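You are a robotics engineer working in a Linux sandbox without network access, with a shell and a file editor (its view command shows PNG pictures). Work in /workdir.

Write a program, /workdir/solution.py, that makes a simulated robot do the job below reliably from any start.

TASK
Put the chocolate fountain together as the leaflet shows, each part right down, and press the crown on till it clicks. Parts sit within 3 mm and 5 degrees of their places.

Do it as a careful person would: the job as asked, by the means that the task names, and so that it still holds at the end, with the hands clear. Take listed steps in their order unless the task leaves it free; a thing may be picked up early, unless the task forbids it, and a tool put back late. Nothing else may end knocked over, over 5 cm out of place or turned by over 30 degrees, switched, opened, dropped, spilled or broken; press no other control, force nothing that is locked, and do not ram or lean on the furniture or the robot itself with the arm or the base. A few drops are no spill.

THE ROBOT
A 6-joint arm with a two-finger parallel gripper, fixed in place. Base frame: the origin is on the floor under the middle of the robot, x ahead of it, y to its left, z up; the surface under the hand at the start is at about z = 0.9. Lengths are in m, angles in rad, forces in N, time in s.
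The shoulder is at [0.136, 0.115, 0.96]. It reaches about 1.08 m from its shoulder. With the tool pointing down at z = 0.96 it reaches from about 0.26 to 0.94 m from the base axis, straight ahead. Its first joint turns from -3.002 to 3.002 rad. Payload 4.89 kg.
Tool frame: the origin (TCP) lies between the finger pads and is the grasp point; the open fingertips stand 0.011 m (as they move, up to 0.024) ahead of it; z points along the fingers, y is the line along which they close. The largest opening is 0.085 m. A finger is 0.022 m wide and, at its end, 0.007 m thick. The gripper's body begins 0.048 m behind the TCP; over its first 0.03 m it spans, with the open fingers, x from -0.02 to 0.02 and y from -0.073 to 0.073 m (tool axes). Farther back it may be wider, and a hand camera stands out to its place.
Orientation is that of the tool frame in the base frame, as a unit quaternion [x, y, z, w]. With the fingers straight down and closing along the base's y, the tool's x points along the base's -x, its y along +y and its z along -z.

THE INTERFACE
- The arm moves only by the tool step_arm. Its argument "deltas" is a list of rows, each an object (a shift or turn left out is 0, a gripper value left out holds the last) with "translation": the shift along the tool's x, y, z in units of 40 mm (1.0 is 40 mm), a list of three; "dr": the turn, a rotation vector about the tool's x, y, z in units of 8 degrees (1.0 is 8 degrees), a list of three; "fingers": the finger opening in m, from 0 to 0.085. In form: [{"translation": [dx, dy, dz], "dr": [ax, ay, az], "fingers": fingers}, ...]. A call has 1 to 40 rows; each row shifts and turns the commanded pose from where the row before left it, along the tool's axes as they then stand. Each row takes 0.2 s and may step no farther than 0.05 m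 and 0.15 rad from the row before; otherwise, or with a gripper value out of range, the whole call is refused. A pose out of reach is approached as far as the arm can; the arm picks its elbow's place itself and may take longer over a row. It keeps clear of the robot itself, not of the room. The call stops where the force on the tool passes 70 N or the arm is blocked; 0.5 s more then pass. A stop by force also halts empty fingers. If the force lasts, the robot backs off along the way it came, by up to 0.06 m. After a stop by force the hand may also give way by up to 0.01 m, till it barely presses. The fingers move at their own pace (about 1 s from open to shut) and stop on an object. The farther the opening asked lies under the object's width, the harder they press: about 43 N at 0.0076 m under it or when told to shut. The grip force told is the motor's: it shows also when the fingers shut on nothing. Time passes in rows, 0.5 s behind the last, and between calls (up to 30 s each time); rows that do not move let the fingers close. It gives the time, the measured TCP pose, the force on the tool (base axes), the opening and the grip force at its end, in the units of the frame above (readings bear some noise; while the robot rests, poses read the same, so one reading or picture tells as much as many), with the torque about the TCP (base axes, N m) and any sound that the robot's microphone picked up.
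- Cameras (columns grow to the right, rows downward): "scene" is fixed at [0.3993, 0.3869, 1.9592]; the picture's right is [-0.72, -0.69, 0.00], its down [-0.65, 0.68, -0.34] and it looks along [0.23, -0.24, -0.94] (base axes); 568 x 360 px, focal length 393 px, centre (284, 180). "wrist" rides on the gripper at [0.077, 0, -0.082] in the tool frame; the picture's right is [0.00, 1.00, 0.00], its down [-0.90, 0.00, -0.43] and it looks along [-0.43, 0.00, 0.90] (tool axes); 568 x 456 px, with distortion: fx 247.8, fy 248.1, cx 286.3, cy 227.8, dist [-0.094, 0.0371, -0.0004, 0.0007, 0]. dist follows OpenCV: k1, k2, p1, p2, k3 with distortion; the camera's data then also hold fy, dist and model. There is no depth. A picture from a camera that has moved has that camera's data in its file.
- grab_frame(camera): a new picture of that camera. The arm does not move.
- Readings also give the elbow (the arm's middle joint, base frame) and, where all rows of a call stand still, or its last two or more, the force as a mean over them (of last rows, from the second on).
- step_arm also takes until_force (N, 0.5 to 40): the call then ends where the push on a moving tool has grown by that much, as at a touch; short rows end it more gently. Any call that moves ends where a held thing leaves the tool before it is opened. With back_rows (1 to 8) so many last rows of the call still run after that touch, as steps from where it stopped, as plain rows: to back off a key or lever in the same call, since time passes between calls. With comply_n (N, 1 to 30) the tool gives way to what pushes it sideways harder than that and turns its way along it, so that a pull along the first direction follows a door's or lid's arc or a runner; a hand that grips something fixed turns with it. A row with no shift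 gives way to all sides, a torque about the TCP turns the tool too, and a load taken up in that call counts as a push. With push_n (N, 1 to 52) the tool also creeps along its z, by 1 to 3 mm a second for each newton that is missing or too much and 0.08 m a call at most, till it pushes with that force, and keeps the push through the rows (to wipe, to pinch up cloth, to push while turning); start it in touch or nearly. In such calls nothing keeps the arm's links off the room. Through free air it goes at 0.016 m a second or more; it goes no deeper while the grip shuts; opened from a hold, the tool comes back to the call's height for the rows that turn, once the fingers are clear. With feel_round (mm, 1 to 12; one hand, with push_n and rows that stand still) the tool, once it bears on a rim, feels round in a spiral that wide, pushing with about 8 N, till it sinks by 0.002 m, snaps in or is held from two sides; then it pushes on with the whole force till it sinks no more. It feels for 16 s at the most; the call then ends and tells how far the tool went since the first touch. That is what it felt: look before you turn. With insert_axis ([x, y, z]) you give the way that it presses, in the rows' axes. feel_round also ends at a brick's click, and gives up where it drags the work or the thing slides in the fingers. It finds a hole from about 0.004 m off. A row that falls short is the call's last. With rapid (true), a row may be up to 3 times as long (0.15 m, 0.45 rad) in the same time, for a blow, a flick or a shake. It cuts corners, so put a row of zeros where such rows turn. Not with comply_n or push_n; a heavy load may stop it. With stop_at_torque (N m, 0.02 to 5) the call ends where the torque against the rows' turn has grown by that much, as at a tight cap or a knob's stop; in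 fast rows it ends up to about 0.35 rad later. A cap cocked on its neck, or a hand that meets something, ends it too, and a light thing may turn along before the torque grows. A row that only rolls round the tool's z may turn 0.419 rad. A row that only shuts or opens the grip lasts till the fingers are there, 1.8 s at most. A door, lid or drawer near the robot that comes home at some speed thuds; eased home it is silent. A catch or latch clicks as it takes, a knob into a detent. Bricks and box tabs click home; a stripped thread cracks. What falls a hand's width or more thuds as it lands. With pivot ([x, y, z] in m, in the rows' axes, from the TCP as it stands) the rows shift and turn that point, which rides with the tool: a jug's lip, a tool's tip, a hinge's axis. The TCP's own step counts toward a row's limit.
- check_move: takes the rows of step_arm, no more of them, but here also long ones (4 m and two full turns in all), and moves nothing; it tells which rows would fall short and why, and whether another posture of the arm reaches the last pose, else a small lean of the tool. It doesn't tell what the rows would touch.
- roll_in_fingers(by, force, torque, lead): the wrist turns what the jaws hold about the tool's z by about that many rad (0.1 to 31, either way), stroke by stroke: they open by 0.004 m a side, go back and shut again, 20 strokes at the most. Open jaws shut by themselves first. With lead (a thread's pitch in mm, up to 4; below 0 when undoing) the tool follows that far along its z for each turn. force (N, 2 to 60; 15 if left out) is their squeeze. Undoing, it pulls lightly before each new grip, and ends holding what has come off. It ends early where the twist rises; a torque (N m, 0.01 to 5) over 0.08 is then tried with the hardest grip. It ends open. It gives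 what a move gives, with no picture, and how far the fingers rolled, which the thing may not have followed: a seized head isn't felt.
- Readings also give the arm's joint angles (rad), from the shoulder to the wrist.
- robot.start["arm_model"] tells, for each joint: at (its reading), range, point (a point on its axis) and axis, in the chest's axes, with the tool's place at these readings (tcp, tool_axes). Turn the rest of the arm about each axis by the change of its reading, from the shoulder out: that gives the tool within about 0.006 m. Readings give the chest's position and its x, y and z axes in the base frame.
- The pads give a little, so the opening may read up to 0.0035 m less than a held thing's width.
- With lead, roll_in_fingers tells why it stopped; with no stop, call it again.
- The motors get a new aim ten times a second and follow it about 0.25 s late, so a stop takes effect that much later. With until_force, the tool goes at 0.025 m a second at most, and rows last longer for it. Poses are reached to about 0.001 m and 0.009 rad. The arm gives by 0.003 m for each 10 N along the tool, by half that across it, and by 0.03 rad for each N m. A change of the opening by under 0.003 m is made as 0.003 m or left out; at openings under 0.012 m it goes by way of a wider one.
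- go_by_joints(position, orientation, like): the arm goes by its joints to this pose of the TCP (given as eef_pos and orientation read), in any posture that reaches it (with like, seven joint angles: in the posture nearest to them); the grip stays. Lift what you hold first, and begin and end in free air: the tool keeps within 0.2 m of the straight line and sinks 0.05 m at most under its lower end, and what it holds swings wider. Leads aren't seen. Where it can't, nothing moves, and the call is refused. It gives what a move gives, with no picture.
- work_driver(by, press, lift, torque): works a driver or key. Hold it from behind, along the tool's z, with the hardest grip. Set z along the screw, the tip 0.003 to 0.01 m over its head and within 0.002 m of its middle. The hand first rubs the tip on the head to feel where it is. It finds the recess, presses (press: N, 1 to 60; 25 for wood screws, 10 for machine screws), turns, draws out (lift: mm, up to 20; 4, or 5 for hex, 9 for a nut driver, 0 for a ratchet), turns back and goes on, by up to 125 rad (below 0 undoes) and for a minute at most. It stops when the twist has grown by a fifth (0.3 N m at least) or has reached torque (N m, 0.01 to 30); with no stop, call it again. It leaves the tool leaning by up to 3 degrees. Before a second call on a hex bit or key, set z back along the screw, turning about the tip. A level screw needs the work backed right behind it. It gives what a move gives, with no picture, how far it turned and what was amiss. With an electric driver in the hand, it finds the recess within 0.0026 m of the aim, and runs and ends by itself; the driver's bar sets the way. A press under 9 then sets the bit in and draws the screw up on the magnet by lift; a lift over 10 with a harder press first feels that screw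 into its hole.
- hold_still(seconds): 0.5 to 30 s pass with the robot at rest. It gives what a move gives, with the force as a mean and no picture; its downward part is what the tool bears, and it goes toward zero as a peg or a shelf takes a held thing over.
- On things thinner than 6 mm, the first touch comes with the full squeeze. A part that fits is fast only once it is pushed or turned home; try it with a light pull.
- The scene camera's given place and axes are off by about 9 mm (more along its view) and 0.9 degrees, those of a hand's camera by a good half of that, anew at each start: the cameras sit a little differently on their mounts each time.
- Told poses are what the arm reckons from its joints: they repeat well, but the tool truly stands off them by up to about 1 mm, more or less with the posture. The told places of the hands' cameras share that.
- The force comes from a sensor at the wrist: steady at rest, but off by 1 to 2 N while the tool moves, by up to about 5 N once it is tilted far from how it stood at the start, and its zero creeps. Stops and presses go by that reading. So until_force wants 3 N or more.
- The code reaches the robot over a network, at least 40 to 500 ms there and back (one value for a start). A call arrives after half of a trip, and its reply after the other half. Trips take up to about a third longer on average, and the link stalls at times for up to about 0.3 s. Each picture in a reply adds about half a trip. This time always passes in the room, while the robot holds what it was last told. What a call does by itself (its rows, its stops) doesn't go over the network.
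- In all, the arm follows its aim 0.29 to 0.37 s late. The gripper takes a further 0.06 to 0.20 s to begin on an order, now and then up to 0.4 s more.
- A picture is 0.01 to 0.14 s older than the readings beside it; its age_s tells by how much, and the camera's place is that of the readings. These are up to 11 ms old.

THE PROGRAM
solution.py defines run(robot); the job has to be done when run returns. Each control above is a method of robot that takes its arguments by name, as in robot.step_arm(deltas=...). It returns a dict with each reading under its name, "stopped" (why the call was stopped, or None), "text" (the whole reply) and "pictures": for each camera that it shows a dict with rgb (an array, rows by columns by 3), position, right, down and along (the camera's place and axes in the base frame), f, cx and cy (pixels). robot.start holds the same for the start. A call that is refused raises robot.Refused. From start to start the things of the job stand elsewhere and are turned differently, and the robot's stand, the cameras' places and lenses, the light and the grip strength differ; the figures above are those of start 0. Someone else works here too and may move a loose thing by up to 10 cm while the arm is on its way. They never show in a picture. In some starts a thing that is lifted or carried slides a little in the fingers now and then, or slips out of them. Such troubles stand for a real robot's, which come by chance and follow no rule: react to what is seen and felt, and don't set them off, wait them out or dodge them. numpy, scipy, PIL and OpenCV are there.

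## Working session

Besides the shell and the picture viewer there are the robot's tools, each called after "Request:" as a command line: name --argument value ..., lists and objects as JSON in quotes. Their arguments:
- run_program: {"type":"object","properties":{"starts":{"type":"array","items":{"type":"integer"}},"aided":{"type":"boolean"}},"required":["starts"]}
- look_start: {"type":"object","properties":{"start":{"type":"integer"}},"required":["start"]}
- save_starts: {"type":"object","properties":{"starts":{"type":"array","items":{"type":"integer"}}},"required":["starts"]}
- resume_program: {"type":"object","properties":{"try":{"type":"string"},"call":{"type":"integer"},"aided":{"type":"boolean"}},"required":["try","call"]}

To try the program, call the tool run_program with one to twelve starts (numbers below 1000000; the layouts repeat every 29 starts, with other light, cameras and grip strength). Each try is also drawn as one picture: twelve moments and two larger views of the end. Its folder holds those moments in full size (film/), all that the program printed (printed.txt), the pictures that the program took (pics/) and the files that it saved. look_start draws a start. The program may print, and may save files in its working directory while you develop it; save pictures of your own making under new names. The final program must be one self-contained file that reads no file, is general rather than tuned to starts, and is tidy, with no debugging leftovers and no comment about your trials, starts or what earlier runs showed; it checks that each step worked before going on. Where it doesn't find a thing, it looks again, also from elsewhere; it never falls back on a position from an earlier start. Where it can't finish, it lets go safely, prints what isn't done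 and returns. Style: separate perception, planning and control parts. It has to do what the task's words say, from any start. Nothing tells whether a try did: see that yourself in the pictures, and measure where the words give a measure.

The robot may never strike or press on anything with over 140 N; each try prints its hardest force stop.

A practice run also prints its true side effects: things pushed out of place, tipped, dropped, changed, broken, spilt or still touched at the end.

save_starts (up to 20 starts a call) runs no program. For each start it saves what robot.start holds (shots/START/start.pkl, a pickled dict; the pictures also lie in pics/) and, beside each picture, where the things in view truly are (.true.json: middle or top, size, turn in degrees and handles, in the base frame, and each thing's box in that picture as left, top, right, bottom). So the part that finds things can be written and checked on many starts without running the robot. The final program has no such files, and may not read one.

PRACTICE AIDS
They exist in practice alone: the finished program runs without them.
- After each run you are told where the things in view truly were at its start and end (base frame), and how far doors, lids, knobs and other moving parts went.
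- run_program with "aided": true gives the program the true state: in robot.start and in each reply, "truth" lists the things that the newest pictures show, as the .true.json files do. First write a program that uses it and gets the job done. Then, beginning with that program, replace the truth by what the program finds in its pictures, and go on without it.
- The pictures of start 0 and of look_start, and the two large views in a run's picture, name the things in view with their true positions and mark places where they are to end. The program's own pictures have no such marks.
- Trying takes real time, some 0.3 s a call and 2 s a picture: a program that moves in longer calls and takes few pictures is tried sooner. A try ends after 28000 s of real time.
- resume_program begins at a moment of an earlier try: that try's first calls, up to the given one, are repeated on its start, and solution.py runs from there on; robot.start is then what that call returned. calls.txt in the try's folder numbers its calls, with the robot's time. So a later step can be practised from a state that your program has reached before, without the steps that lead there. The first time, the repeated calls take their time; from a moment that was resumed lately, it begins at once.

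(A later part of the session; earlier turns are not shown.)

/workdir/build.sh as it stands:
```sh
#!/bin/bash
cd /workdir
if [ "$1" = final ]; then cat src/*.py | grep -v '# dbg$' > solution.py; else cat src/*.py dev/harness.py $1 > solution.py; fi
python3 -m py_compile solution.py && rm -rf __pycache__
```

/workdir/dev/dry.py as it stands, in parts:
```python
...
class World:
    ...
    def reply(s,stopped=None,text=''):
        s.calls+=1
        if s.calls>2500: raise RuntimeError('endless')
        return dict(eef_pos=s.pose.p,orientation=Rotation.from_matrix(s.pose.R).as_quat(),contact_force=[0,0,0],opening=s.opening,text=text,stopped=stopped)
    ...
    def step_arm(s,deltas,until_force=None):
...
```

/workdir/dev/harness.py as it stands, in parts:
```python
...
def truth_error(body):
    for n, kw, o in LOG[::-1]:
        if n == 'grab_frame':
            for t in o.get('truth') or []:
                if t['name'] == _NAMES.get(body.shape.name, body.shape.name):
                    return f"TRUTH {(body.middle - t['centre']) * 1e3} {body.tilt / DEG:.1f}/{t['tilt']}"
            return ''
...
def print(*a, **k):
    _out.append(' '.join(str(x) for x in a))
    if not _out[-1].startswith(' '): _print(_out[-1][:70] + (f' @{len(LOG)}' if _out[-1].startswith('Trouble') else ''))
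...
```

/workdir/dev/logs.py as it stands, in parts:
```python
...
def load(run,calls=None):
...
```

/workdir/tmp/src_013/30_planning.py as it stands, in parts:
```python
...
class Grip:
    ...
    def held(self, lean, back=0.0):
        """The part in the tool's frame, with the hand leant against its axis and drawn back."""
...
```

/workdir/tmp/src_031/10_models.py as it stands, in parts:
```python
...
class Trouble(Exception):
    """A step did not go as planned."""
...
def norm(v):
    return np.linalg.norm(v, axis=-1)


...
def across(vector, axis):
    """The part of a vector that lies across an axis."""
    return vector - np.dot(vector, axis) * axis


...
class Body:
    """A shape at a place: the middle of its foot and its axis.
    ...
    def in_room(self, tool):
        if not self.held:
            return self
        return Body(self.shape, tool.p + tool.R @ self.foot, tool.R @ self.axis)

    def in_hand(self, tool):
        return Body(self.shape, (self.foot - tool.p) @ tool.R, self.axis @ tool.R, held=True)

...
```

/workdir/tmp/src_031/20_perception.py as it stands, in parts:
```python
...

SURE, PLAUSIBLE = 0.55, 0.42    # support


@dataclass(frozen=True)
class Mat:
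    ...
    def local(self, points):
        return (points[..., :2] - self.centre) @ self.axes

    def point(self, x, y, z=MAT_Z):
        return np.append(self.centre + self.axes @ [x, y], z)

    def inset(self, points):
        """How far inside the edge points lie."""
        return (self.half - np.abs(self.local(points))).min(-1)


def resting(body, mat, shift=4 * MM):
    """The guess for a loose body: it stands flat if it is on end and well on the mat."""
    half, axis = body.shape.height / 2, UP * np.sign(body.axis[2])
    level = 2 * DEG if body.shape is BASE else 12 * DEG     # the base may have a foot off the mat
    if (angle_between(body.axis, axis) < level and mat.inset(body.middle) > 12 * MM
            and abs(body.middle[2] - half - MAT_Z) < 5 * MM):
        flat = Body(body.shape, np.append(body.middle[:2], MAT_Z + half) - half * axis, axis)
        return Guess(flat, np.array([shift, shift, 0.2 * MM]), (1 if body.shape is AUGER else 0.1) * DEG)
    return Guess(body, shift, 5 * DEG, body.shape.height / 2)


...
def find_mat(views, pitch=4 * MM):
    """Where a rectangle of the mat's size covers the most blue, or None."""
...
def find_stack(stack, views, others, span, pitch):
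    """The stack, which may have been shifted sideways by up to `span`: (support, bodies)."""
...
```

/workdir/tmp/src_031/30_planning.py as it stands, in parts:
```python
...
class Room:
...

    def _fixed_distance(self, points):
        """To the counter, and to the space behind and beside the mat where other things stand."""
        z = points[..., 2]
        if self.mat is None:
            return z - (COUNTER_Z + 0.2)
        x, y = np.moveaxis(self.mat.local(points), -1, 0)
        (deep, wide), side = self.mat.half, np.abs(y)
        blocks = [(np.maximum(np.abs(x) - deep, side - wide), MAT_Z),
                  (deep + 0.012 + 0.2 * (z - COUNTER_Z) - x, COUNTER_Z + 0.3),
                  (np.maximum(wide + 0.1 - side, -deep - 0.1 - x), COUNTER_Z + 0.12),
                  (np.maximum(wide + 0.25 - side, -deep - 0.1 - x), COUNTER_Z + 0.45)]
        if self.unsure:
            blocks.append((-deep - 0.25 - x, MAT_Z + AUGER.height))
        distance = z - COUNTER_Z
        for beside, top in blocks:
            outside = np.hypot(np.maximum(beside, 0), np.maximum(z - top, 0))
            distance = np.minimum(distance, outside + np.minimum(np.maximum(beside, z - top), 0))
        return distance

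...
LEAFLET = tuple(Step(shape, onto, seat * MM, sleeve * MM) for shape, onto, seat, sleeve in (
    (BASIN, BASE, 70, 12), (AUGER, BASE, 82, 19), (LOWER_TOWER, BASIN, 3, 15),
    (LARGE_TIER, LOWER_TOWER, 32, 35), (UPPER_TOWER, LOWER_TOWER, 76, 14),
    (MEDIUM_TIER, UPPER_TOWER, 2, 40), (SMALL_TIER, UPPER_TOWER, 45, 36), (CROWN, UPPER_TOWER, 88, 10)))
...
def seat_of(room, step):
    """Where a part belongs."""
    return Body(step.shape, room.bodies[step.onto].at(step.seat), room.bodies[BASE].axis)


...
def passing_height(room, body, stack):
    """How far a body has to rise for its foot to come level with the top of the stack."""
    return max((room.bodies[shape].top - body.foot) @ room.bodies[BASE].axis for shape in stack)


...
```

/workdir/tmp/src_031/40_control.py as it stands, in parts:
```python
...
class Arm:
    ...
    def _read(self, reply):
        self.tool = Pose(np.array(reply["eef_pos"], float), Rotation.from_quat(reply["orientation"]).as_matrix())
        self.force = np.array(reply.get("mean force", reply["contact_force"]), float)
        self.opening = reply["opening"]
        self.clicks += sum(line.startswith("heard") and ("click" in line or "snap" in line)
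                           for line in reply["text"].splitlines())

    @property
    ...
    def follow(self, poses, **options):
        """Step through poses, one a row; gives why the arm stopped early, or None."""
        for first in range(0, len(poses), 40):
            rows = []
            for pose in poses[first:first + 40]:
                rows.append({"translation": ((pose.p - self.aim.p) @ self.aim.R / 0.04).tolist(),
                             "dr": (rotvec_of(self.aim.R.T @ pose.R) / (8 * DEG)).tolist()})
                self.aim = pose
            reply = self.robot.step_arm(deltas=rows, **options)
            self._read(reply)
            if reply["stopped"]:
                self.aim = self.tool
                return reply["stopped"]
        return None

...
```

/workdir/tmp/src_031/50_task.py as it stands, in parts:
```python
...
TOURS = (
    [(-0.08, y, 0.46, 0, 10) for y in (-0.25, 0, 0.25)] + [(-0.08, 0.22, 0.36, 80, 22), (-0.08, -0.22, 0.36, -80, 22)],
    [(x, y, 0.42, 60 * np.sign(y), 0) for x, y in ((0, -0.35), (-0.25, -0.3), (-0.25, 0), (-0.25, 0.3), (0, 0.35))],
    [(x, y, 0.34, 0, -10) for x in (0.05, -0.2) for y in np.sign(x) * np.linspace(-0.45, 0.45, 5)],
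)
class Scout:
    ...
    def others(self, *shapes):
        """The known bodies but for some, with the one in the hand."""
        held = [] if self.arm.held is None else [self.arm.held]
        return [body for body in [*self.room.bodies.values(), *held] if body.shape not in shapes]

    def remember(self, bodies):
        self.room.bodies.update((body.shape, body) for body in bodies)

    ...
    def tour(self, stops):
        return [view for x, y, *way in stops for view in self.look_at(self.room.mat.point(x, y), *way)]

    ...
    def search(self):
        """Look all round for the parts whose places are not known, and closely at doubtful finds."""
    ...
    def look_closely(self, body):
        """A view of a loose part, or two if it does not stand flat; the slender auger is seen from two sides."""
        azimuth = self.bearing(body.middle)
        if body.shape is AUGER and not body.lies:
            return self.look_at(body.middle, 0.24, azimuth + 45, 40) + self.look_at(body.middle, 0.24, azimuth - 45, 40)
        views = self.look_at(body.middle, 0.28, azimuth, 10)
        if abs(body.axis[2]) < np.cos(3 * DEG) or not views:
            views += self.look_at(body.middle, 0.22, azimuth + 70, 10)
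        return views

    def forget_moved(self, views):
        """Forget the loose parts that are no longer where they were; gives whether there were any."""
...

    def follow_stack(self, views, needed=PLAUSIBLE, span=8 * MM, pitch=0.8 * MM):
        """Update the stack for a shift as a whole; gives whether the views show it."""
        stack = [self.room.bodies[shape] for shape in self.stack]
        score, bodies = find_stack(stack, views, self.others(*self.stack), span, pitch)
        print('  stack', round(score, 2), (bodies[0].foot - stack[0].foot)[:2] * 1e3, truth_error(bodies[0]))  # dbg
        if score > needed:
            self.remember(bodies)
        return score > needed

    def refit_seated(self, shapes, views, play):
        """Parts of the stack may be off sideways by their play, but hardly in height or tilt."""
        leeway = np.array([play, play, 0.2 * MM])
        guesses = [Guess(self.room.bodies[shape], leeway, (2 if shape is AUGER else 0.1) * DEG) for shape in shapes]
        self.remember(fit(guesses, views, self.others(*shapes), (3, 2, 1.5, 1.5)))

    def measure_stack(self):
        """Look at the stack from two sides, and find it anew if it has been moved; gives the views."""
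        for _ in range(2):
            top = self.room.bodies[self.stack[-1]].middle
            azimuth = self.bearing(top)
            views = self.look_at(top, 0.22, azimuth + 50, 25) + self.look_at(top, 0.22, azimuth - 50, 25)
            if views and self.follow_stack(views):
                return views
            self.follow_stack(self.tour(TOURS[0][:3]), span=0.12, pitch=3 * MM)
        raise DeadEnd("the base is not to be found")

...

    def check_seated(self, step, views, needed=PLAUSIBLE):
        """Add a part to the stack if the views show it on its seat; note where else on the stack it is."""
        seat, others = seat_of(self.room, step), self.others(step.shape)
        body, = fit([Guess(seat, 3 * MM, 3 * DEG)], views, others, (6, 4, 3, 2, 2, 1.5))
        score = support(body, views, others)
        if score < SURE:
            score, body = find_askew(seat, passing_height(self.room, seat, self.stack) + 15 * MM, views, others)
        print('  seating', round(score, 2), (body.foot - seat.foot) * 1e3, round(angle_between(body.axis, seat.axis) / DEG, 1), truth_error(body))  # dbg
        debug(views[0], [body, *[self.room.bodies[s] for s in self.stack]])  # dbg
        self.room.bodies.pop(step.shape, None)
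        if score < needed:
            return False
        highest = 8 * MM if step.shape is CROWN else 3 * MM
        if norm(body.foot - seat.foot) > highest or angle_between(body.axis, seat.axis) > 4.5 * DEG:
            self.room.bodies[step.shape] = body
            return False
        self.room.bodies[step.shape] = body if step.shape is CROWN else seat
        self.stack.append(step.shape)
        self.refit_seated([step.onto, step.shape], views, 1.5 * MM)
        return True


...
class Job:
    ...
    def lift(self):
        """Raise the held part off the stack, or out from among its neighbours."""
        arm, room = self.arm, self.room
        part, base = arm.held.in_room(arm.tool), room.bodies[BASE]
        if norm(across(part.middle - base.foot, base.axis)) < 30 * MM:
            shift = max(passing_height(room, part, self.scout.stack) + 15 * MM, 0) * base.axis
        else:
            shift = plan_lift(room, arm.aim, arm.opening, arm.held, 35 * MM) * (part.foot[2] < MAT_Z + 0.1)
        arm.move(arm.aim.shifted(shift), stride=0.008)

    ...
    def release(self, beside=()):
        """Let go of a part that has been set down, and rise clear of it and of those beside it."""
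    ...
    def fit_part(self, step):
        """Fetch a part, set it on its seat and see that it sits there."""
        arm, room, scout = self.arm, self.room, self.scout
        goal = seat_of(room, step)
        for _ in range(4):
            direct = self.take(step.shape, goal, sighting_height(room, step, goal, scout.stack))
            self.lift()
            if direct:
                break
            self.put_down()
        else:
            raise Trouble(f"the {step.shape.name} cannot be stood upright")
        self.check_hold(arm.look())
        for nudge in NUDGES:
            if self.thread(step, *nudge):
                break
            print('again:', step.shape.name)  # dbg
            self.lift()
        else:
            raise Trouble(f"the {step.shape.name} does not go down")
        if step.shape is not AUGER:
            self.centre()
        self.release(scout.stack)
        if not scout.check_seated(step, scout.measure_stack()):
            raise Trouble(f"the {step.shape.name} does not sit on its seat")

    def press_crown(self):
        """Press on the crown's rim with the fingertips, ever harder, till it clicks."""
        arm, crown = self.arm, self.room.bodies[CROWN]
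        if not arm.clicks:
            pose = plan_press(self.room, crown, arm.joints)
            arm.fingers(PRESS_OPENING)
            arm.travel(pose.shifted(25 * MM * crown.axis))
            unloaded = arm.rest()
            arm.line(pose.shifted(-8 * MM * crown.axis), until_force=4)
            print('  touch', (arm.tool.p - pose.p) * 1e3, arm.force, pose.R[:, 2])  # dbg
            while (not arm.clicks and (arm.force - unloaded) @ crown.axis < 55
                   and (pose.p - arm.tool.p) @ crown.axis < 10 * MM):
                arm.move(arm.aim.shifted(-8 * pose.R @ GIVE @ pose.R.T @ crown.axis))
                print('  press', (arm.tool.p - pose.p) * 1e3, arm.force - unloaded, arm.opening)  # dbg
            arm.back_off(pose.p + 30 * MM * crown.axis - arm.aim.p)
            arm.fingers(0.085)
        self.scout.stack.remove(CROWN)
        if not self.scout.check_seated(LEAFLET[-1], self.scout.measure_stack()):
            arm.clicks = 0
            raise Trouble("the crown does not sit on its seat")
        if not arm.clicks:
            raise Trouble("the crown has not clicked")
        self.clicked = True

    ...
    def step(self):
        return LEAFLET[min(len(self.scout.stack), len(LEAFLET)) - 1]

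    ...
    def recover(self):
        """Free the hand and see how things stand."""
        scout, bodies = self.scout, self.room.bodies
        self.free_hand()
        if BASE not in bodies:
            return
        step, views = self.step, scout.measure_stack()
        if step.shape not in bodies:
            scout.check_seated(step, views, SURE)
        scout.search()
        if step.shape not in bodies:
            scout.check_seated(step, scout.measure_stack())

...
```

Request:
resume_program --try "031_start237" --call 59

```text
start 237: the program ran to its end; ended at 124 s after 0 calls; force stops 0; side effects: fountain basin is still touched; picture: runs/033_start237/film.png
truly, at the start (base frame, m): fountain base middle [0.609, 0.281, 0.955], turned 176.0 degrees; fountain basin middle [0.81, 0.54, 0.925], turned -90.0 degrees; auger middle [0.835, 0.12, 0.984], turned -90.0 degrees; lower tower middle [0.898, 0.225, 0.953], turned 87.0 degrees; upper tower middle [0.813, 0.307, 0.957], turned 67.0 degrees; large tier middle [0.827, 0.006, 0.925], turned 83.0 degrees; medium tier middle [0.593, -0.039, 0.923], turned 12.0 degrees; small tier middle [0.624, 0.114, 0.922], turned 100.0 degrees; fountain crown middle [0.663, 0.643, 0.919], turned 107.0 degrees
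truly, at the end (base frame, m): fountain base middle [0.665, 0.281, 0.958], turned 176.0 degrees; fountain basin middle [0.665, 0.282, 0.996], turned -90.0 degrees; auger middle [0.835, 0.12, 0.984], turned -90.0 degrees; lower tower middle [0.898, 0.225, 0.953], turned 87.0 degrees; upper tower middle [0.813, 0.307, 0.957], turned 67.0 degrees; large tier middle [0.827, 0.006, 0.925], turned 83.0 degrees; small tier middle [0.624, 0.114, 0.922], turned 100.0 degrees; fountain crown middle [0.663, 0.643, 0.919], turned 107.0 degrees; blue draining board middle [0.765, 0.27, 0.912], turned -90.0 degrees; fountain leaflet middle [1.04, 0.35, 1.033], turned -90.0 degrees
{'eef_pos': [0.6646, 0.275, 1.0069], 'orientation': [0.663, 0.663, 0.245, -0.245], 'contact_force': [-2.3, -1.3, 2.2], 'opening': 0.0388, 'stopped': "stopped in row 2: the force on the tool changed by as much as was asked; the commanded pose now lies on the row's line, as far along as the tool got"}
clock: 123.5
eef_pos: [0.6646, 0.275, 1.0069]
orientation: [0.663, 0.663, 0.245, -0.245]
contact_force: [-2.3, -1.3, 2.2]
ft_torque: [0.01, -0.23, -0.2]
opening: 0.0388
gripper_force: 33.9
joint angles: [-0.028, 0.351, 0.0, 1.658, 1.984, 0.862, 1.534]
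elbow: [0.206, 0.003, 1.3589]
joints allow a turn about the tool's z of: [1.396, -4.538]
chest position: [-0.0001, -0.0, 0.9601]
chest axes: [[1.0, 0.0, 0.0], [0.0, 1.0, 0.0], [0.0, 0.0, 1.0]]
stopped in row 2: the force on the tool changed by as m
```

Request:
resume_program --try "031_start237" --call 60

```text
start 237: the program ran to its end; ended at 125 s after 0 calls; force stops 0; side effects: none; picture: runs/034_start237/film.png
truly, at the start (base frame, m): fountain base middle [0.609, 0.281, 0.955], turned 176.0 degrees; fountain basin middle [0.81, 0.54, 0.925], turned -90.0 degrees; auger middle [0.835, 0.12, 0.984], turned -90.0 degrees; lower tower middle [0.898, 0.225, 0.953], turned 87.0 degrees; upper tower middle [0.813, 0.307, 0.957], turned 67.0 degrees; large tier middle [0.827, 0.006, 0.925], turned 83.0 degrees; medium tier middle [0.593, -0.039, 0.923], turned 12.0 degrees; small tier middle [0.624, 0.114, 0.922], turned 100.0 degrees; fountain crown middle [0.663, 0.643, 0.919], turned 107.0 degrees
truly, at the end (base frame, m): fountain base middle [0.665, 0.281, 0.958], turned 176.0 degrees; fountain basin middle [0.665, 0.281, 0.995], turned -90.0 degrees; auger middle [0.835, 0.12, 0.984], turned -90.0 degrees; lower tower middle [0.898, 0.225, 0.953], turned 87.0 degrees; upper tower middle [0.813, 0.307, 0.957], turned 67.0 degrees; large tier middle [0.827, 0.006, 0.925], turned 83.0 degrees; small tier middle [0.624, 0.114, 0.922], turned 100.0 degrees; fountain crown middle [0.663, 0.643, 0.919], turned 107.0 degrees; blue draining board middle [0.765, 0.27, 0.912], turned -90.0 degrees; fountain leaflet middle [1.04, 0.35, 1.033], turned -90.0 degrees
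{'eef_pos': [0.6646, 0.2742, 1.0068], 'orientation': [0.663, 0.663, 0.245, -0.245], 'contact_force': [-1.1, 1.4, 2.8], 'opening': 0.0388, 'stopped': "stopped in row 1: the force on the tool changed by as much as was asked; the commanded pose now lies on the row's line, as far along as the tool got"}
clock: 124.9
eef_pos: [0.6646, 0.2742, 1.0068]
orientation: [0.663, 0.663, 0.245, -0.245]
contact_force: [-1.1, 1.4, 2.8]
ft_torque: [-0.15, -0.15, -0.12]
opening: 0.0388
gripper_force: 33.9
joint angles: [-0.028, 0.351, 0.0, 1.656, 1.983, 0.862, 1.532]
elbow: [0.206, 0.003, 1.3589]
joints allow a turn about the tool's z of: [1.396, -4.538]
chest position: [-0.0001, -0.0, 0.9601]
chest axes: [[1.0, 0.0, 0.0], [0.0, 1.0, -0.0001], [0.0, 0.0001, 1.0]]
stopped in row 1: the force on the tool change
```

Request:
resume_program --try "031_start237" --call 61

```text
start 237: the program ran to its end; ended at 126 s after 0 calls; force stops 1, the hardest at 70 N; side effects: fountain basin is still touched; picture: runs/035_start237/film.png
truly, at the start (base frame, m): fountain base middle [0.609, 0.281, 0.955], turned 176.0 degrees; fountain basin middle [0.81, 0.54, 0.925], turned -90.0 degrees; auger middle [0.835, 0.12, 0.984], turned -90.0 degrees; lower tower middle [0.898, 0.225, 0.953], turned 87.0 degrees; upper tower middle [0.813, 0.307, 0.957], turned 67.0 degrees; large tier middle [0.827, 0.006, 0.925], turned 83.0 degrees; medium tier middle [0.593, -0.039, 0.923], turned 12.0 degrees; small tier middle [0.624, 0.114, 0.922], turned 100.0 degrees; fountain crown middle [0.663, 0.643, 0.919], turned 107.0 degrees
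truly, at the end (base frame, m): fountain base middle [0.685, 0.247, 0.958], turned 170.0 degrees; fountain basin middle [0.684, 0.248, 0.995], turned -85.0 degrees; auger middle [0.862, 0.112, 0.984], turned -91.0 degrees; lower tower middle [0.913, 0.218, 0.953], turned 84.0 degrees; upper tower middle [0.824, 0.301, 0.957], turned 66.0 degrees; large tier middle [0.845, 0.002, 0.925], turned 86.0 degrees; small tier middle [0.637, 0.107, 0.922], turned 100.0 degrees; fountain crown middle [0.673, 0.634, 0.919], turned 108.0 degrees; blue draining board middle [0.789, 0.26, 0.912], turned -88.0 degrees; fountain leaflet middle [1.046, 0.352, 1.033], turned -88.0 degrees
{'eef_pos': [0.6611, 0.2769, 1.0072], 'orientation': [0.664, 0.659, 0.244, -0.255], 'contact_force': [-0.5, -1.4, 2.3], 'opening': 0.0556, 'stopped': 'stopped in row 1: the force on the tool passed its limit at 70 N (the readings are from after the stop); the commanded pose is now the measured one'}
clock: 125.7
eef_pos: [0.6611, 0.2769, 1.0072]
orientation: [0.664, 0.659, 0.244, -0.255]
contact_force: [-0.5, -1.4, 2.3]
mean force: [-6.38, 0.98, 10.99]
ft_torque: [0.05, -0.12, -0.19]
opening: 0.0556
gripper_force: 0.1
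joint angles: [-0.028, 0.349, 0.0, 1.66, 1.969, 0.852, 1.536]
elbow: [0.2049, 0.0031, 1.3589]
joints allow a turn about the tool's z of: [1.396, -4.538]
chest position: [0.0001, 0.0001, 0.9601]
chest axes: [[1.0, 0.0, -0.0002], [0.0, 1.0, -0.0001], [0.0002, 0.0001, 1.0]]
stops
```

```bash
cd /workdir && cat > solution.py <<'E'
def run(robot):
    for i in range(5):
        s = robot.step_arm(deltas=[{}])
        print(s["clock"], s["eef_pos"], s["contact_force"], s["opening"], s["gripper_force"], (s["stopped"] or "")[:70])
    s = robot.step_arm(deltas=[{"fingers": 0.055}])
    print(s["clock"], s["eef_pos"], s["contact_force"], s["opening"], s["gripper_force"], (s["stopped"] or "")[:70])
E
```

```text
(no output)
```

Request:
resume_program --try "031_start237" --call 60

```text
start 237: the program ran to its end; ended at 132 s after 6 calls; force stops 1, the hardest at 70 N; side effects: fountain basin is still touched; picture: runs/036_start237/film.png
truly, at the start (base frame, m): fountain base middle [0.609, 0.281, 0.955], turned 176.0 degrees; fountain basin middle [0.81, 0.54, 0.925], turned -90.0 degrees; auger middle [0.835, 0.12, 0.984], turned -90.0 degrees; lower tower middle [0.898, 0.225, 0.953], turned 87.0 degrees; upper tower middle [0.813, 0.307, 0.957], turned 67.0 degrees; large tier middle [0.827, 0.006, 0.925], turned 83.0 degrees; medium tier middle [0.593, -0.039, 0.923], turned 12.0 degrees; small tier middle [0.624, 0.114, 0.922], turned 100.0 degrees; fountain crown middle [0.663, 0.643, 0.919], turned 107.0 degrees
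truly, at the end (base frame, m): fountain base middle [0.684, 0.246, 0.958], turned 169.0 degrees; fountain basin middle [0.683, 0.247, 0.995], turned -85.0 degrees; auger middle [0.864, 0.111, 0.984], turned -90.0 degrees; lower tower middle [0.914, 0.218, 0.953], turned 84.0 degrees; upper tower middle [0.825, 0.3, 0.957], turned 66.0 degrees; large tier middle [0.845, 0.001, 0.925], turned 85.0 degrees; small tier middle [0.638, 0.107, 0.922], turned 99.0 degrees; fountain crown middle [0.673, 0.632, 0.919], turned 107.0 degrees; blue draining board middle [0.79, 0.259, 0.912], turned -88.0 degrees; fountain leaflet middle [1.047, 0.352, 1.033], turned -88.0 degrees
125.7 [0.6611, 0.277, 1.0071] [-1.5, -1.0, 1.5] 0.0125 1.0 stopped in row 1: the force on the tool passed its limit at 70 N (the 
126.7 [0.661, 0.277, 1.0076] [-1.9, -1.5, 1.8] 0.0 27.3 
127.7 [0.661, 0.277, 1.0076] [-2.5, -1.2, 1.9] 0.0 27.9 
128.7 [0.661, 0.277, 1.0076] [-2.3, -1.3, 2.1] 0.0 27.3 
129.7 [0.661, 0.277, 1.0076] [-1.9, -1.4, 2.1] 0.0 27.3 
131.4 [0.6614, 0.2765, 1.008] [-0.5, -2.1, 2.3] 0.0547 0.0
```

```bash
cd /workdir && python3 - <<'E'
p='src/40_control.py'
s=open(p).read()
s=s.replace('''            self._read(reply)
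            if reply["stopped"]:
                self.aim = self.tool
                return reply["stopped"]
''','''            self._read(reply)
            if reply["stopped"]:
                return reply["stopped"]
''')
s=s.replace('''        self.opening = reply["opening"]
''','''        self.opening = reply["opening"]
        if reply.get("stopped"):
            self.aim = self.tool
''')
open(p,'w').write(s)

p='src/50_task.py'
s=open(p).read()
old=s[s.index("    def follow_stack(self, views"):s.index("    def refit_seated")]
new='''    def follow_stack(self, views, needed=PLAUSIBLE):
        """Update the stack for a small shift as a whole; gives whether the views show it."""
        stack = [self.room.bodies[shape] for shape in self.stack]
        score, bodies = find_stack(stack, views, self.others(*self.stack), 8 * MM, 0.8 * MM)
        print('  stack', round(score, 2), (bodies[0].foot - stack[0].foot)[:2] * 1e3, truth_error(bodies[0]))  # dbg
        if score > needed:
            self.remember(bodies)
        return score > needed

    def search_stack(self):
        """Look for a stack that has been moved, and for what has been moved with it."""
        room, views = self.room, self.tour(TOURS[0][:3])
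        riders = [shape for shape, body in room.bodies.items() if shape not in self.stack and room.over_base(body)]
        score, bodies = max((find_stack([room.bodies[shape] for shape in group], views, self.others(*group), 0.12, 3 * MM)
                             for group in (self.stack, self.stack + riders)), key=lambda hit: hit[0])
        print('  search stack', round(score, 2), len(bodies), (bodies[0].foot - room.bodies[BASE].foot)[:2] * 1e3, truth_error(bodies[0]))  # dbg
        if score > PLAUSIBLE:
            self.remember(bodies)
            room.move_mat(find_mat(views) or room.mat)
            print('  mat', room.mat, room.peg and room.peg.foot)  # dbg
            if self.forget_moved(views):
                self.search()

'''
s=s.replace(old,new)
s=s.replace("            self.follow_stack(self.tour(TOURS[0][:3]), span=0.12, pitch=3 * MM)\n","            self.search_stack()\n")
s=s.replace('''    def check_seated(self, step, views, needed=PLAUSIBLE):
        """Add a part to the stack if the views show it on its seat; note where else on the stack it is."""
        seat, others''','''    def check_seated(self, step, needed=PLAUSIBLE):
        """Add a part to the stack if it is seen on its seat; note where else on the stack it is."""
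        self.room.bodies.setdefault(step.shape, seat_of(self.room, step))   # there it would hide the stack
        views = self.measure_stack()
        seat, others''')
s=s.replace("scout.check_seated(step, scout.measure_stack())","scout.check_seated(step)")
s=s.replace("self.scout.check_seated(LEAFLET[-1], self.scout.measure_stack())","self.scout.check_seated(LEAFLET[-1])")
s=s.replace('''        step, views = self.step, scout.measure_stack()
        if step.shape not in bodies:
            scout.check_seated(step, views, SURE)
''','''        step = self.step
        if step.shape in bodies:
            scout.measure_stack()
        else:
            scout.check_seated(step, SURE)
''')
s=s.replace('''        part, base = arm.held.in_room(arm.tool), room.bodies[BASE]
        if norm(across(part.middle - base.foot, base.axis)) < 30 * MM:
            shift = max(passing_height(room, part, self.scout.stack) + 15 * MM, 0) * base.axis
''','''        part = arm.held.in_room(arm.tool)
        if room.over_base(part):
            shift = max(passing_height(room, part, self.scout.stack) + 15 * MM, 0) * room.bodies[BASE].axis
''')
open(p,'w').write(s)

p='src/30_planning.py'
s=open(p).read()
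s=s.replace('''    def _fixed_distance(self, points):
''','''    def over_base(self, body):
        base = self.bodies[BASE]
        return norm(across(body.middle - base.foot, base.axis)) < 30 * MM

    def move_mat(self, mat):
        if self.peg:
            self.peg = replace(self.peg, foot=mat.point(*self.mat.local(self.peg.foot)))
        self.mat = mat

    def _fixed_distance(self, points):
''')
open(p,'w').write(s)
E
grep -n "check_seated\|measure_stack\|follow_stack" src/*.py; ls dev; python3 - <<'E'
import pickle
st,L=pickle.load(open('/workdir/runs/032_start237/log.pkl','rb'))
print([k for k in st]); print(set((n,(o['stopped'] or '')[:60]) for n,k,o in L))
E
```

```text
src/50_task.py:161:    def follow_stack(self, views, needed=PLAUSIBLE):
src/50_task.py:190:    def measure_stack(self):
src/50_task.py:196:            if views and self.follow_stack(views):
src/50_task.py:203:        views = self.measure_stack()
src/50_task.py:208:    def check_seated(self, step, needed=PLAUSIBLE):
src/50_task.py:211:        views = self.measure_stack()
src/50_task.py:397:        seen = self.scout.follow_stack([view], PLAUSIBLE if step.shape is BASIN else SURE)
src/50_task.py:485:        if not scout.check_seated(step):
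src/50_task.py:505:        if not self.scout.check_seated(LEAFLET[-1]):
src/50_task.py:541:            scout.measure_stack()
src/50_task.py:543:            scout.check_seated(step, SURE)
src/50_task.py:546:            scout.check_seated(step)
auger_check.py
common.py
dims.py
dry.py
dry1.py
dry2.py
dry_aug.py
dry_trace.py
dry_why.py
geo.py
harness.py
logs.py
offs.py
offs_pic.py
r208.py
shapes0.py
t1.py
t10.py
t11.py
t12.py
t13.py
t14.py
t15.py
t16.py
t17.py
t18.py
t19.py
t2.py
t20.py
t3.py
t4.py
t5.py
t6.py
t7.py
t8.py
t9.py
x_drop.py
x_flip.py
x_level.py
['stopped', 'text', 'clock', 'eef_pos', 'orientation', 'contact_force', 'ft_torque', 'opening', 'gripper_force', 'joint angles', 'elbow', 'chest position', 'chest axes', 'truth', 'arm_model']
{('step_arm', 'stopped in row 3: the force on the tool changed by as much a'), ('step_arm', ''), ('hold_still', ''), ('step_arm', 'stopped in row 4: the held thing left the tool; the commande'), ('grab_frame', ''), ('step_arm', 'stopped in row 2: the force on the tool changed by as much a')}
```

```bash
cd /workdir && cat > dev/x_jolt.py <<'E'

_assemble = Job.assemble
VARIANT = 0
def _resumed(self):
    arm, room = self.arm, self.room
    arm.mount.error = np.array([2.21, 4.53, -4.17, -0.57, 0.46, 0.05]) / [1e3, 1e3, 1e3, 57.3, 57.3, 57.3]
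    room.mat = Mat(np.array([0.765, 0.27]), 0.0)
    for sh, m in {BASE: (.6642, .281, .9585), AUGER: (.835, .12, .984), LOWER_TOWER: (.898, .225, .953), UPPER_TOWER: (.813, .307, .957),
                  LARGE_TIER: (.827, .006, .925), MEDIUM_TIER: (.593, -.039, .923), SMALL_TIER: (.624, .114, .922), CROWN: (.663, .643, .919)}.items():
        room.bodies[sh] = Body(sh, np.array(m) - UP * sh.height / 2, UP)
    room.peg, room.unsure = Body(PEG, room.bodies[AUGER].foot, UP), False
    self.grip = GRIPS[1]
    arm.held = seat_of(room, LEAFLET[0]).in_hand(arm.tool)
    self.scout.locate_mat = lambda: None
    if VARIANT == 0:
        self.release(self.scout.stack)
        print('seated', self.scout.check_seated(LEAFLET[0]))
    else:
        self.recover()
        print('stack', [s.name for s in self.scout.stack])
    _assemble(self)
Job.assemble = _resumed
E
./build.sh dev/x_jolt.py
```

```text
(no output)
```

Request:
resume_program --try "031_start237" --call 60 --aided true

```text
start 237: the program ran to its end; ended at 644 s after 261 calls; force stops 1, the hardest at 70 N; side effects: none; picture: runs/037_start237/film.png
truly, at the start (base frame, m): fountain base middle [0.609, 0.281, 0.955], turned 176.0 degrees; fountain basin middle [0.81, 0.54, 0.925], turned -90.0 degrees; auger middle [0.835, 0.12, 0.984], turned -90.0 degrees; lower tower middle [0.898, 0.225, 0.953], turned 87.0 degrees; upper tower middle [0.813, 0.307, 0.957], turned 67.0 degrees; large tier middle [0.827, 0.006, 0.925], turned 83.0 degrees; medium tier middle [0.593, -0.039, 0.923], turned 12.0 degrees; small tier middle [0.624, 0.114, 0.922], turned 100.0 degrees; fountain crown middle [0.663, 0.643, 0.919], turned 107.0 degrees
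truly, at the end (base frame, m): fountain base middle [0.685, 0.247, 0.958], turned 170.0 degrees; fountain basin middle [0.685, 0.248, 0.995], turned -84.0 degrees; upper tower middle [0.685, 0.247, 1.106], turned 66.0 degrees; large tier middle [0.685, 0.248, 1.031], turned 101.0 degrees; medium tier middle [0.685, 0.247, 1.076], turned -50.0 degrees; small tier middle [0.685, 0.248, 1.117], turned 75.0 degrees; fountain crown middle [0.685, 0.247, 1.156], turned 93.0 degrees; blue draining board middle [0.789, 0.26, 0.912], turned -88.0 degrees
truly, parts that move: salad spinner lid turns from 0 (shut) to 100 (open) degrees: -0 at the start, -0 to -0 on the way, -0 at the end; salad spinner crank turns from 0 (shut) to 360 (open) degrees: 0 at the start, 0 to 0 on the way, 0 at the end; spinner basket turns from 0 (shut) to 360 (open) degrees: 0 at the start, 0 to 0 on the way, 0 at the end
[call 1 stopped: stopped in row 1: the force on the tool passed its li
gone: lower tower
gone: upper tower
gone: large tier
gone: small tier
gone: crown
gone: auger
seated True
Trouble: the hand met something on its way to the small tier. @179
The fountain is put together and its crown has clicked.
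```

```bash
cd /workdir/runs/037_start237; sed -n 1,45p dbg.txt | cut -c1-200; echo ...; grep -n -B16 -A30 "Trouble" dbg.txt | cut -c1-200
```

```text
[call 1 stopped: stopped in row 1: the force on the tool passed its limit at 70 N (the ]
  stack 0.02 [-1.86  0.46] TRUTH [-22.66  34.46   0.5 ] 0.0/0
  search stack 0.75 2 [ 19.8  -33.51] TRUTH [-1.    0.49  0.5 ] 0.0/0
  mat Mat(centre=array([0.79, 0.26]), azimuth=np.float64(0.026179938779914945)) [0.86 0.11 0.91]
     seen lower tower 0.15
     seen upper tower 0.27
     seen large tier 0.23
     seen medium tier 0.5
     seen small tier 0.21
     seen crown 0.23
     seen basin 0.83
gone: lower tower
gone: upper tower
gone: large tier
gone: small tier
gone: crown
     seen auger 0.17
     seen medium tier 0.53
     seen basin 0.85
gone: auger
 search ['large tier', 'small tier', 'lower tower', 'upper tower', 'crown', 'auger']
     detect large tier True 0.75
     detect small tier True 0.66
     detect lower tower True 0.49
     detect upper tower True 0.61
     detect crown True 0.76
     detect auger True 0.75
     detect lower tower False 0.51
  flipped 0.69 0.52
  refit lower tower 0.69 [-0.06  0.82  1.35] 0.0 TRUTH [-0.03 -0.   -0.05] 0.0/0
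  stack 0.65 [ 0.83 -0.27] TRUTH [-0.17  0.23  0.5 ] 0.0/0
  seating 0.87 [-0.32  0.6  -0.65] 0.3 TRUTH [ 0.53 -0.1  -0.15] 0.3/0 #0 @32
seated True
 auger
     seen large tier 0.71
     seen upper tower 0.55
     seen crown 0.45
     seen auger 0.72
     seen lower tower 0.65
  refit auger 0.67 [0.1  0.18 0.76] 0.1 TRUTH [-0.27 -0.3  -0.1 ] 0.1/0
  grip lean 15 z [ 0.22 -0.13 -0.97] True
  refit auger 0.76 [-0.3   0.08 -0.09] 0.3 TRUTH [-0.57 -0.22 -0.18] 0.3/0
  at grip [-0.06 -0.92  0.1 ] [0.3 1.6 0.2]
  closed 20.4 [0.66 1.61 0.56]
  held [-0.51 -0.09 -0.27] 0.7 0.69 0.8  open 20.4 TRUTH [-1.17  0.09  0.12] 0.5/0 #1 @44
...
155-  lower 44 lag [0.55 0.13] err [ 0.65 -0.62  0.15] [-2.5 -2.2  2.2]
156-  lower 42 lag [-0.11  0.75] err [-0.09  0.14  0.05] [-2.3 -2.4  1.7]
157-  lower -8 lag [-0.01  0.61] err [-0.07  0.42  8.87] [-1.9 -2.   3.1]
158-  height 0.9 tilt 0.2
159-  centre [0.51 0.29] [-1.9 -2.   3.1]
160-  centre [0.54 0.24] [-2.1 -2.3  2.4]
161-  centred [-0.96  0.34] [-2.4 -2.   2.3]
162-  stack 0.81 [0.04 0.19] TRUTH [-0.05  0.34  0.46] 0.1/0
163-  seating 0.7 [0.79 0.5  0.82] 0.8 TRUTH [-0.76 -0.73 -0.53] 0.8/0 #20 @172
164- small tier
165-     seen small tier 0.55
166-  flipped 0.61 0.33
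167-  refit small tier 0.61 [ 0.88  1.8  -3.36] 5.7 TRUTH [ 1.34 -1.17 -6.56] 5.7/0
168-  grip lean -45 z [-0.17  0.62 -0.77] True
169-  flipped 0.67 0.34
170-  refit small tier 0.67 [-0.46  0.39  0.02] 5.8 TRUTH [ 0.87 -0.78 -6.53] 5.8/0
171:Trouble: the hand met something on its way to the small tier.
172-  stack 0.78 [0.13 0.25] TRUTH [0.08 0.59 0.46] 0.1/0
173- small tier
174-     seen small tier 0.52
175-  flipped 0.67 0.38
176-  refit small tier 0.67 [-0.76  0.39  4.85] 3.8 TRUTH [ 0.11 -0.39 -1.68] 3.8/0
177-  grip lean -40 z [-0.37  0.46 -0.81] True
178-  flipped 0.66 0.29
179-  refit small tier 0.66 [ 0.03 -0.92  1.72] 5.0 TRUTH [ 0.13 -1.31  0.04] 5.0/0
180-  at grip [ 0.11 -0.36 -0.6 ] [-1.1 -1.7  1.7]
181-  closed 38.4 [-1.3  -2.21  1.73]
182-  held [-0.42 -0.7   1.49] 4.5 0.6 0.73  open 38.4 TRUTH [ 0.82 -1.06 -0.17] 5.1/0 #21 @200
183-  place cost 0.14 z [-0.16  0.62 -0.77]
184-  held [-0.4  -0.66  0.88] 0.8 0.6 0.69  open 38.4 TRUTH [ 0.49 -1.28 -0.77] 0.7/5 #22 @202
185-  stack 0.58 [ 0.75 -1.64] TRUTH [ 0.84 -1.06  0.46] 0.1/0
186-  lower 80 lag [0.45 0.31] err [ 0.1   0.82 -0.18] [-1.5 -2.   2. ]
187-  lower 42 lag [ 0.35 -0.52] err [-0.15 -0.4  -0.57] [-1.5 -1.4  2. ]
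188-  held [-0.84  0.17  1.06] 1.9 0.65 0.73  open 38.4 TRUTH [ 0.14 -1.15 -1.35] 0.3/4 #23 @205
189-  stack 0.69 [-0.53  1.45] TRUTH [0.3  0.39 0.46] 0.1/0
190-  lower 40 lag [ 0.5  -0.12] err [ 0.57 -0.32 -0.62] [-1.5 -1.4  1.6]
191-  lower 38 lag [-0.07  0.2 ] err [-0.13  0.38 -0.52] [-2.  -1.6  1.7]
192-  lower -8 lag [ 0.06 -0.18] err [ 0.29 -0.28  7.89] [-1.2 -1.4  2.2]
193-  height -0.1 tilt 0.3
194-  centre [-0.05  0.82] [-1.2 -1.4  2.2]
195-  centre [-0.05  0.72] [-1.4 -1.3  1.6]
196-  centred [0.75 0.02] [-1.2 -1.4  1.9]
197-  stack 0.82 [-0.53 -0.08] TRUTH [-0.23  0.31  0.46] 0.1/0
198-  seating 0.7 [0.05 0.7  0.86] 0.5 TRUTH [-0.74 -0.58  0.02] 0.6/0 #24 @217
199- crown
200-     seen crown 0.85
201-  flipped 0.82 0.35
```

View /workdir/runs/037_start237/film.png

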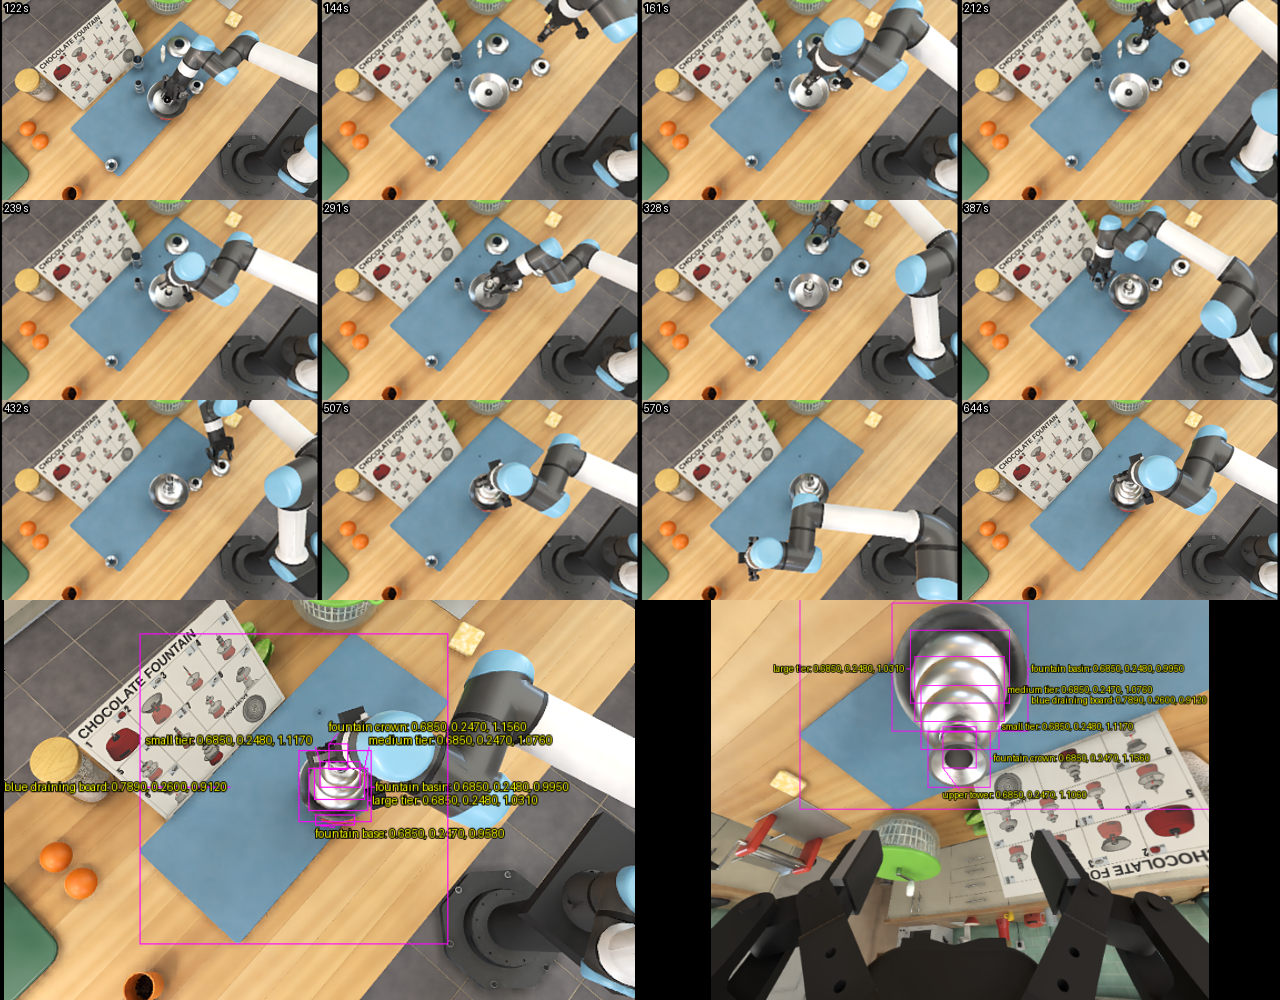

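```bash
cd /workdir && python3 - <<'E'
p='src/50_task.py'
s=open(p).read()
s=s.replace('''        """A view of a loose part, or two if it does not stand flat; the slender auger is seen from two sides."""''','''        """A view of a loose part, or two unless it stands flat on the mat; the slender auger is seen from two sides."""''')
s=s.replace('''        if abs(body.axis[2]) < np.cos(3 * DEG) or not views:
''','''        if abs(body.axis[2]) < np.cos(3 * DEG) or self.room.mat.inset(body.middle) < WELL_INSIDE or not views:
''')
open(p,'w').write(s)
p='src/20_perception.py'
s=open(p).read()
s=s.replace('''SURE, PLAUSIBLE = 0.55, 0.42    # support
''','''SURE, PLAUSIBLE = 0.55, 0.42    # support
WELL_INSIDE = 12 * MM           # of the mat's edge, so that a part does not rock on it
''')
s=s.replace("mat.inset(body.middle) > 12 * MM","mat.inset(body.middle) > WELL_INSIDE")
open(p,'w').write(s)
E
sed -i 's/^VARIANT = 0/VARIANT = 1/' dev/x_jolt.py; ./build.sh dev/x_jolt.py; cat src/*.py | grep -v '# dbg$' | awk 'length>120{print FNR": "length": "$0}'
```

```text
1628: 122:         score, bodies = max((find_stack([room.bodies[shape] for shape in group], views, self.others(*group), 0.12, 3 * MM)
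```

Request:
resume_program --try "031_start237" --call 60 --aided true

```text
start 237: the program ran to its end; ended at 134 s after 6 calls; force stops 1, the hardest at 70 N; side effects: none; picture: runs/038_start237/film.png
truly, at the start (base frame, m): fountain base middle [0.609, 0.281, 0.955], turned 176.0 degrees; fountain basin middle [0.81, 0.54, 0.925], turned -90.0 degrees; auger middle [0.835, 0.12, 0.984], turned -90.0 degrees; lower tower middle [0.898, 0.225, 0.953], turned 87.0 degrees; upper tower middle [0.813, 0.307, 0.957], turned 67.0 degrees; large tier middle [0.827, 0.006, 0.925], turned 83.0 degrees; medium tier middle [0.593, -0.039, 0.923], turned 12.0 degrees; small tier middle [0.624, 0.114, 0.922], turned 100.0 degrees; fountain crown middle [0.663, 0.643, 0.919], turned 107.0 degrees
truly, at the end (base frame, m): fountain base middle [0.684, 0.246, 0.958], turned 169.0 degrees; fountain basin middle [0.684, 0.247, 0.995], turned -87.0 degrees; auger middle [0.864, 0.111, 0.984], turned -90.0 degrees; lower tower middle [0.914, 0.218, 0.953], turned 84.0 degrees; upper tower middle [0.825, 0.3, 0.957], turned 66.0 degrees; large tier middle [0.845, 0.001, 0.925], turned 85.0 degrees; medium tier middle [0.6, -0.046, 0.921], turned 7.0 degrees; small tier middle [0.638, 0.107, 0.922], turned 99.0 degrees; fountain crown middle [0.673, 0.632, 0.919], turned 107.0 degrees; blue draining board middle [0.79, 0.259, 0.912], turned -88.0 degrees; fountain leaflet middle [1.047, 0.352, 1.033], turned -88.0 degrees
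[call 1 stopped: the force on the tool passed its limit at 70 N (the r
Giving up: the basin slipped out.
Not done: set on the basin, set on the auger, set on the lower tower,
```

```bash
cd /workdir && python3 - <<'E'
p='src/50_task.py'
s=open(p).read()
s=s.replace('''        score, bodies = max((find_stack([room.bodies[shape] for shape in group], views, self.others(*group), 0.12, 3 * MM)
                             for group in (self.stack, self.stack + riders)), key=lambda hit: hit[0])
''','''        hits = [find_stack([room.bodies[shape] for shape in group], views, self.others(*group), 0.12, 3 * MM)
                for group in (self.stack, self.stack + riders)]
        score, bodies = max(hits, key=lambda hit: hit[0])
''')
open(p,'w').write(s)
p='dev/x_jolt.py'
s=open(p).read()
s=s.replace('''        self.recover()
        print('stack', [s.name for s in self.scout.stack])
''','''        def once():
            del self.level_base
            raise Trouble('test')
        self.level_base = once
''')
open(p,'w').write(s)
E
./build.sh dev/x_jolt.py
```

```text
(no output)
```

Request:
resume_program --try "031_start237" --call 60 --aided true

```text
start 237: the program ran to its end; ended at 627 s after 254 calls; force stops 1, the hardest at 70 N; side effects: none; picture: runs/039_start237/film.png
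truly, at the start (base frame, m): fountain base middle [0.609, 0.281, 0.955], turned 176.0 degrees; fountain basin middle [0.81, 0.54, 0.925], turned -90.0 degrees; auger middle [0.835, 0.12, 0.984], turned -90.0 degrees; lower tower middle [0.898, 0.225, 0.953], turned 87.0 degrees; upper tower middle [0.813, 0.307, 0.957], turned 67.0 degrees; large tier middle [0.827, 0.006, 0.925], turned 83.0 degrees; medium tier middle [0.593, -0.039, 0.923], turned 12.0 degrees; small tier middle [0.624, 0.114, 0.922], turned 100.0 degrees; fountain crown middle [0.663, 0.643, 0.919], turned 107.0 degrees
truly, at the end (base frame, m): fountain base middle [0.684, 0.246, 0.958], turned 169.0 degrees; fountain basin middle [0.684, 0.247, 0.995], turned -87.0 degrees; auger middle [0.684, 0.247, 1.066], turned -76.0 degrees; upper tower middle [0.683, 0.246, 1.106], turned 65.0 degrees; large tier middle [0.683, 0.247, 1.031], turned 100.0 degrees; medium tier middle [0.683, 0.246, 1.076], turned -32.0 degrees; small tier middle [0.683, 0.246, 1.117], turned 94.0 degrees; fountain crown middle [0.683, 0.246, 1.156], turned 92.0 degrees; blue draining board middle [0.79, 0.259, 0.912], turned -88.0 degrees
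truly, parts that move: salad spinner lid turns from 0 (shut) to 100 (open) degrees: -0 at the start, -0 to -0 on the way, -0 at the end; salad spinner crank turns from 0 (shut) to 360 (open) degrees: 0 at the start, 0 to 0 on the way, 0 at the end; spinner basket turns from 0 (shut) to 360 (open) degrees: 0 at the start, 0 to 0 on the way, 0 at the end
Trouble: test. @0
[call 1 stopped: the force on the tool passed its limit at 70 N (the r
Trouble: the basin slipped out. @3
gone: lower tower
gone: upper tower
gone: large tier
gone: small tier
gone: crown
gone: auger
The fountain is put together and its crown has clicked.
```

```bash
cd /workdir && ./build.sh && cat dev/auger_check.py; cd dev; (timeout 500 python3 dry.py 600 632 > ../tmp/d1.txt &  timeout 500 python3 dry.py 632 664 > ../tmp/d2.txt; wait); cat ../tmp/d1.txt ../tmp/d2.txt | cut -c1-200 | grep -v "\[\] \[\]$"; cat ../tmp/d1.txt ../tmp/d2.txt | grep -c " OK "
```

```text
import sys,glob,json,cv2,numpy as np
sys.path.insert(0,'/workdir'); sys.dont_write_bytecode=True
import solution as S
np.set_printoptions(precision=1,suppress=True)
B={101:(.719,.058),107:(.765,.258),114:(.849,.216),122:(.847,.219),127:(.834,.234),133:(.760,.218),
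   118:(.712,.183),124:(.758,.276),154:(.669,.086),157:(.669,.156),166:(.726,.230),168:(.770,.220)}
tiles=[]
for n,(x,y) in B.items():
    run=glob.glob(f'/workdir/runs/02[67]_start{n}')[0]
    at=lambda z:np.array([x,y,z])
    picks=[]
    for f in sorted(glob.glob(run+'/pics/*_wrist.json')):
        c=json.load(open(f)); A=np.array([c[k] for k in('right','down','along')]).T
        toolR=A@np.array([[0,1,0],[-.9,0,-.43],[-.43,0,.9]])
        ray=S.unit(toolR@S.CLEAR_SIGHT); d=at(1.031)-c['position']
        if S.norm(S.across(d,ray))<.006: picks.append((f,c))
    picks=picks[-4:-2]
    mount=S.Mount(); views=[]
    for f,c in picks:
        c['rgb']=cv2.imread(f[:-4]+'png')[:,:,::-1]; views.append(S.View(c,mount))
    mk=lambda s,z:S.Body(s,at(z-s.height/2),S.UP)
    known=[mk(S.BASE,.9585),mk(S.BASIN,.9955),mk(S.LOWER_TOWER,1.026),mk(S.LARGE_TIER,1.0305)]
    aug=mk(S.AUGER,1.066)
    best=(-1,)
    for o in S.product((0,-.006,.006),repeat=3):
        mount.error=np.r_[o,0,0,0]
        for v in views: v.update()
        k=S.fit([S.Guess(b,np.array([.5,.5,.2])*1e-3,.002) for b in known],views,[aug],(8,6,4,3,2,1.5),calibrate=True)
        s=S.joint_support(k,views,[aug])
        if s>best[0]: best=(s,k,mount.error.copy())
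        if s>.68: break
    s,k,mount.error=best
    for v in views: v.update()
    hits=[S.fit([S.Guess(aug.shifted(dz*S.UP),np.array([.002,.002,.01]),.03)],views,k,(4,3,2,1.5))[0] for dz in(0,.005,.01,.015,.02)]
    a=max(hits,key=lambda h:S.support(h,views,k))
    print(n,len(views),'stack',round(s,2),'auger',round(S.support(a,views,k),2),'middle off mm',(a.middle-aug.middle)*1e3,'tilt',round(a.tilt/S.DEG,1))
    v=views[-1]; u=v.project(at(1.09)); im=np.uint8(v.image)[:,:,::-1]
    M=np.array([[-1.6,0,106+1.6*u[0]],[0,-1.6,175+1.6*u[1]]]); t=cv2.warpAffine(im,M,(212,300),flags=cv2.INTER_CUBIC)
    p=M@np.r_[v.project(aug.top),1]; cv2.drawMarker(t,tuple(np.int32(p).tolist()),(0,0,255),cv2.MARKER_CROSS,7,1)
    cv2.putText(t,str(n),(4,18),0,.6,(0,0,255),2); tiles.append(t)
cv2.imwrite('/workdir/tmp/auger_check.png',np.vstack([np.hstack(tiles[:6]),np.hstack(tiles[6:])]))
606 OK  220 6s slips 2  [] ['hand-10(small tier)@169', 'pads-5(small tier)@169']
642 FAIL 716 42s slips 12  [] ['pads-5(medium tier)@274', 'reach@471']
    slip basin [824. 402. 926.] 0
    Trouble: the held thing left the tool.
    aside: crown
    park crown [674. 110. 919.] 0>0
    slip basin [804. 456. 926.] 0
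    Trouble: the held thing left the tool.
    slip large tier [827. 180. 926.] 180
    Trouble: the held thing left the tool.
    slip large tier [860.  22. 926.] 0
    Trouble: the held thing left the tool.
    slip crown [690.  10. 919.] 0
    Trouble: the held thing left the tool.
    Giving up: the held thing left the tool.
    Not done: set on the crown, press the crown on.
63
```

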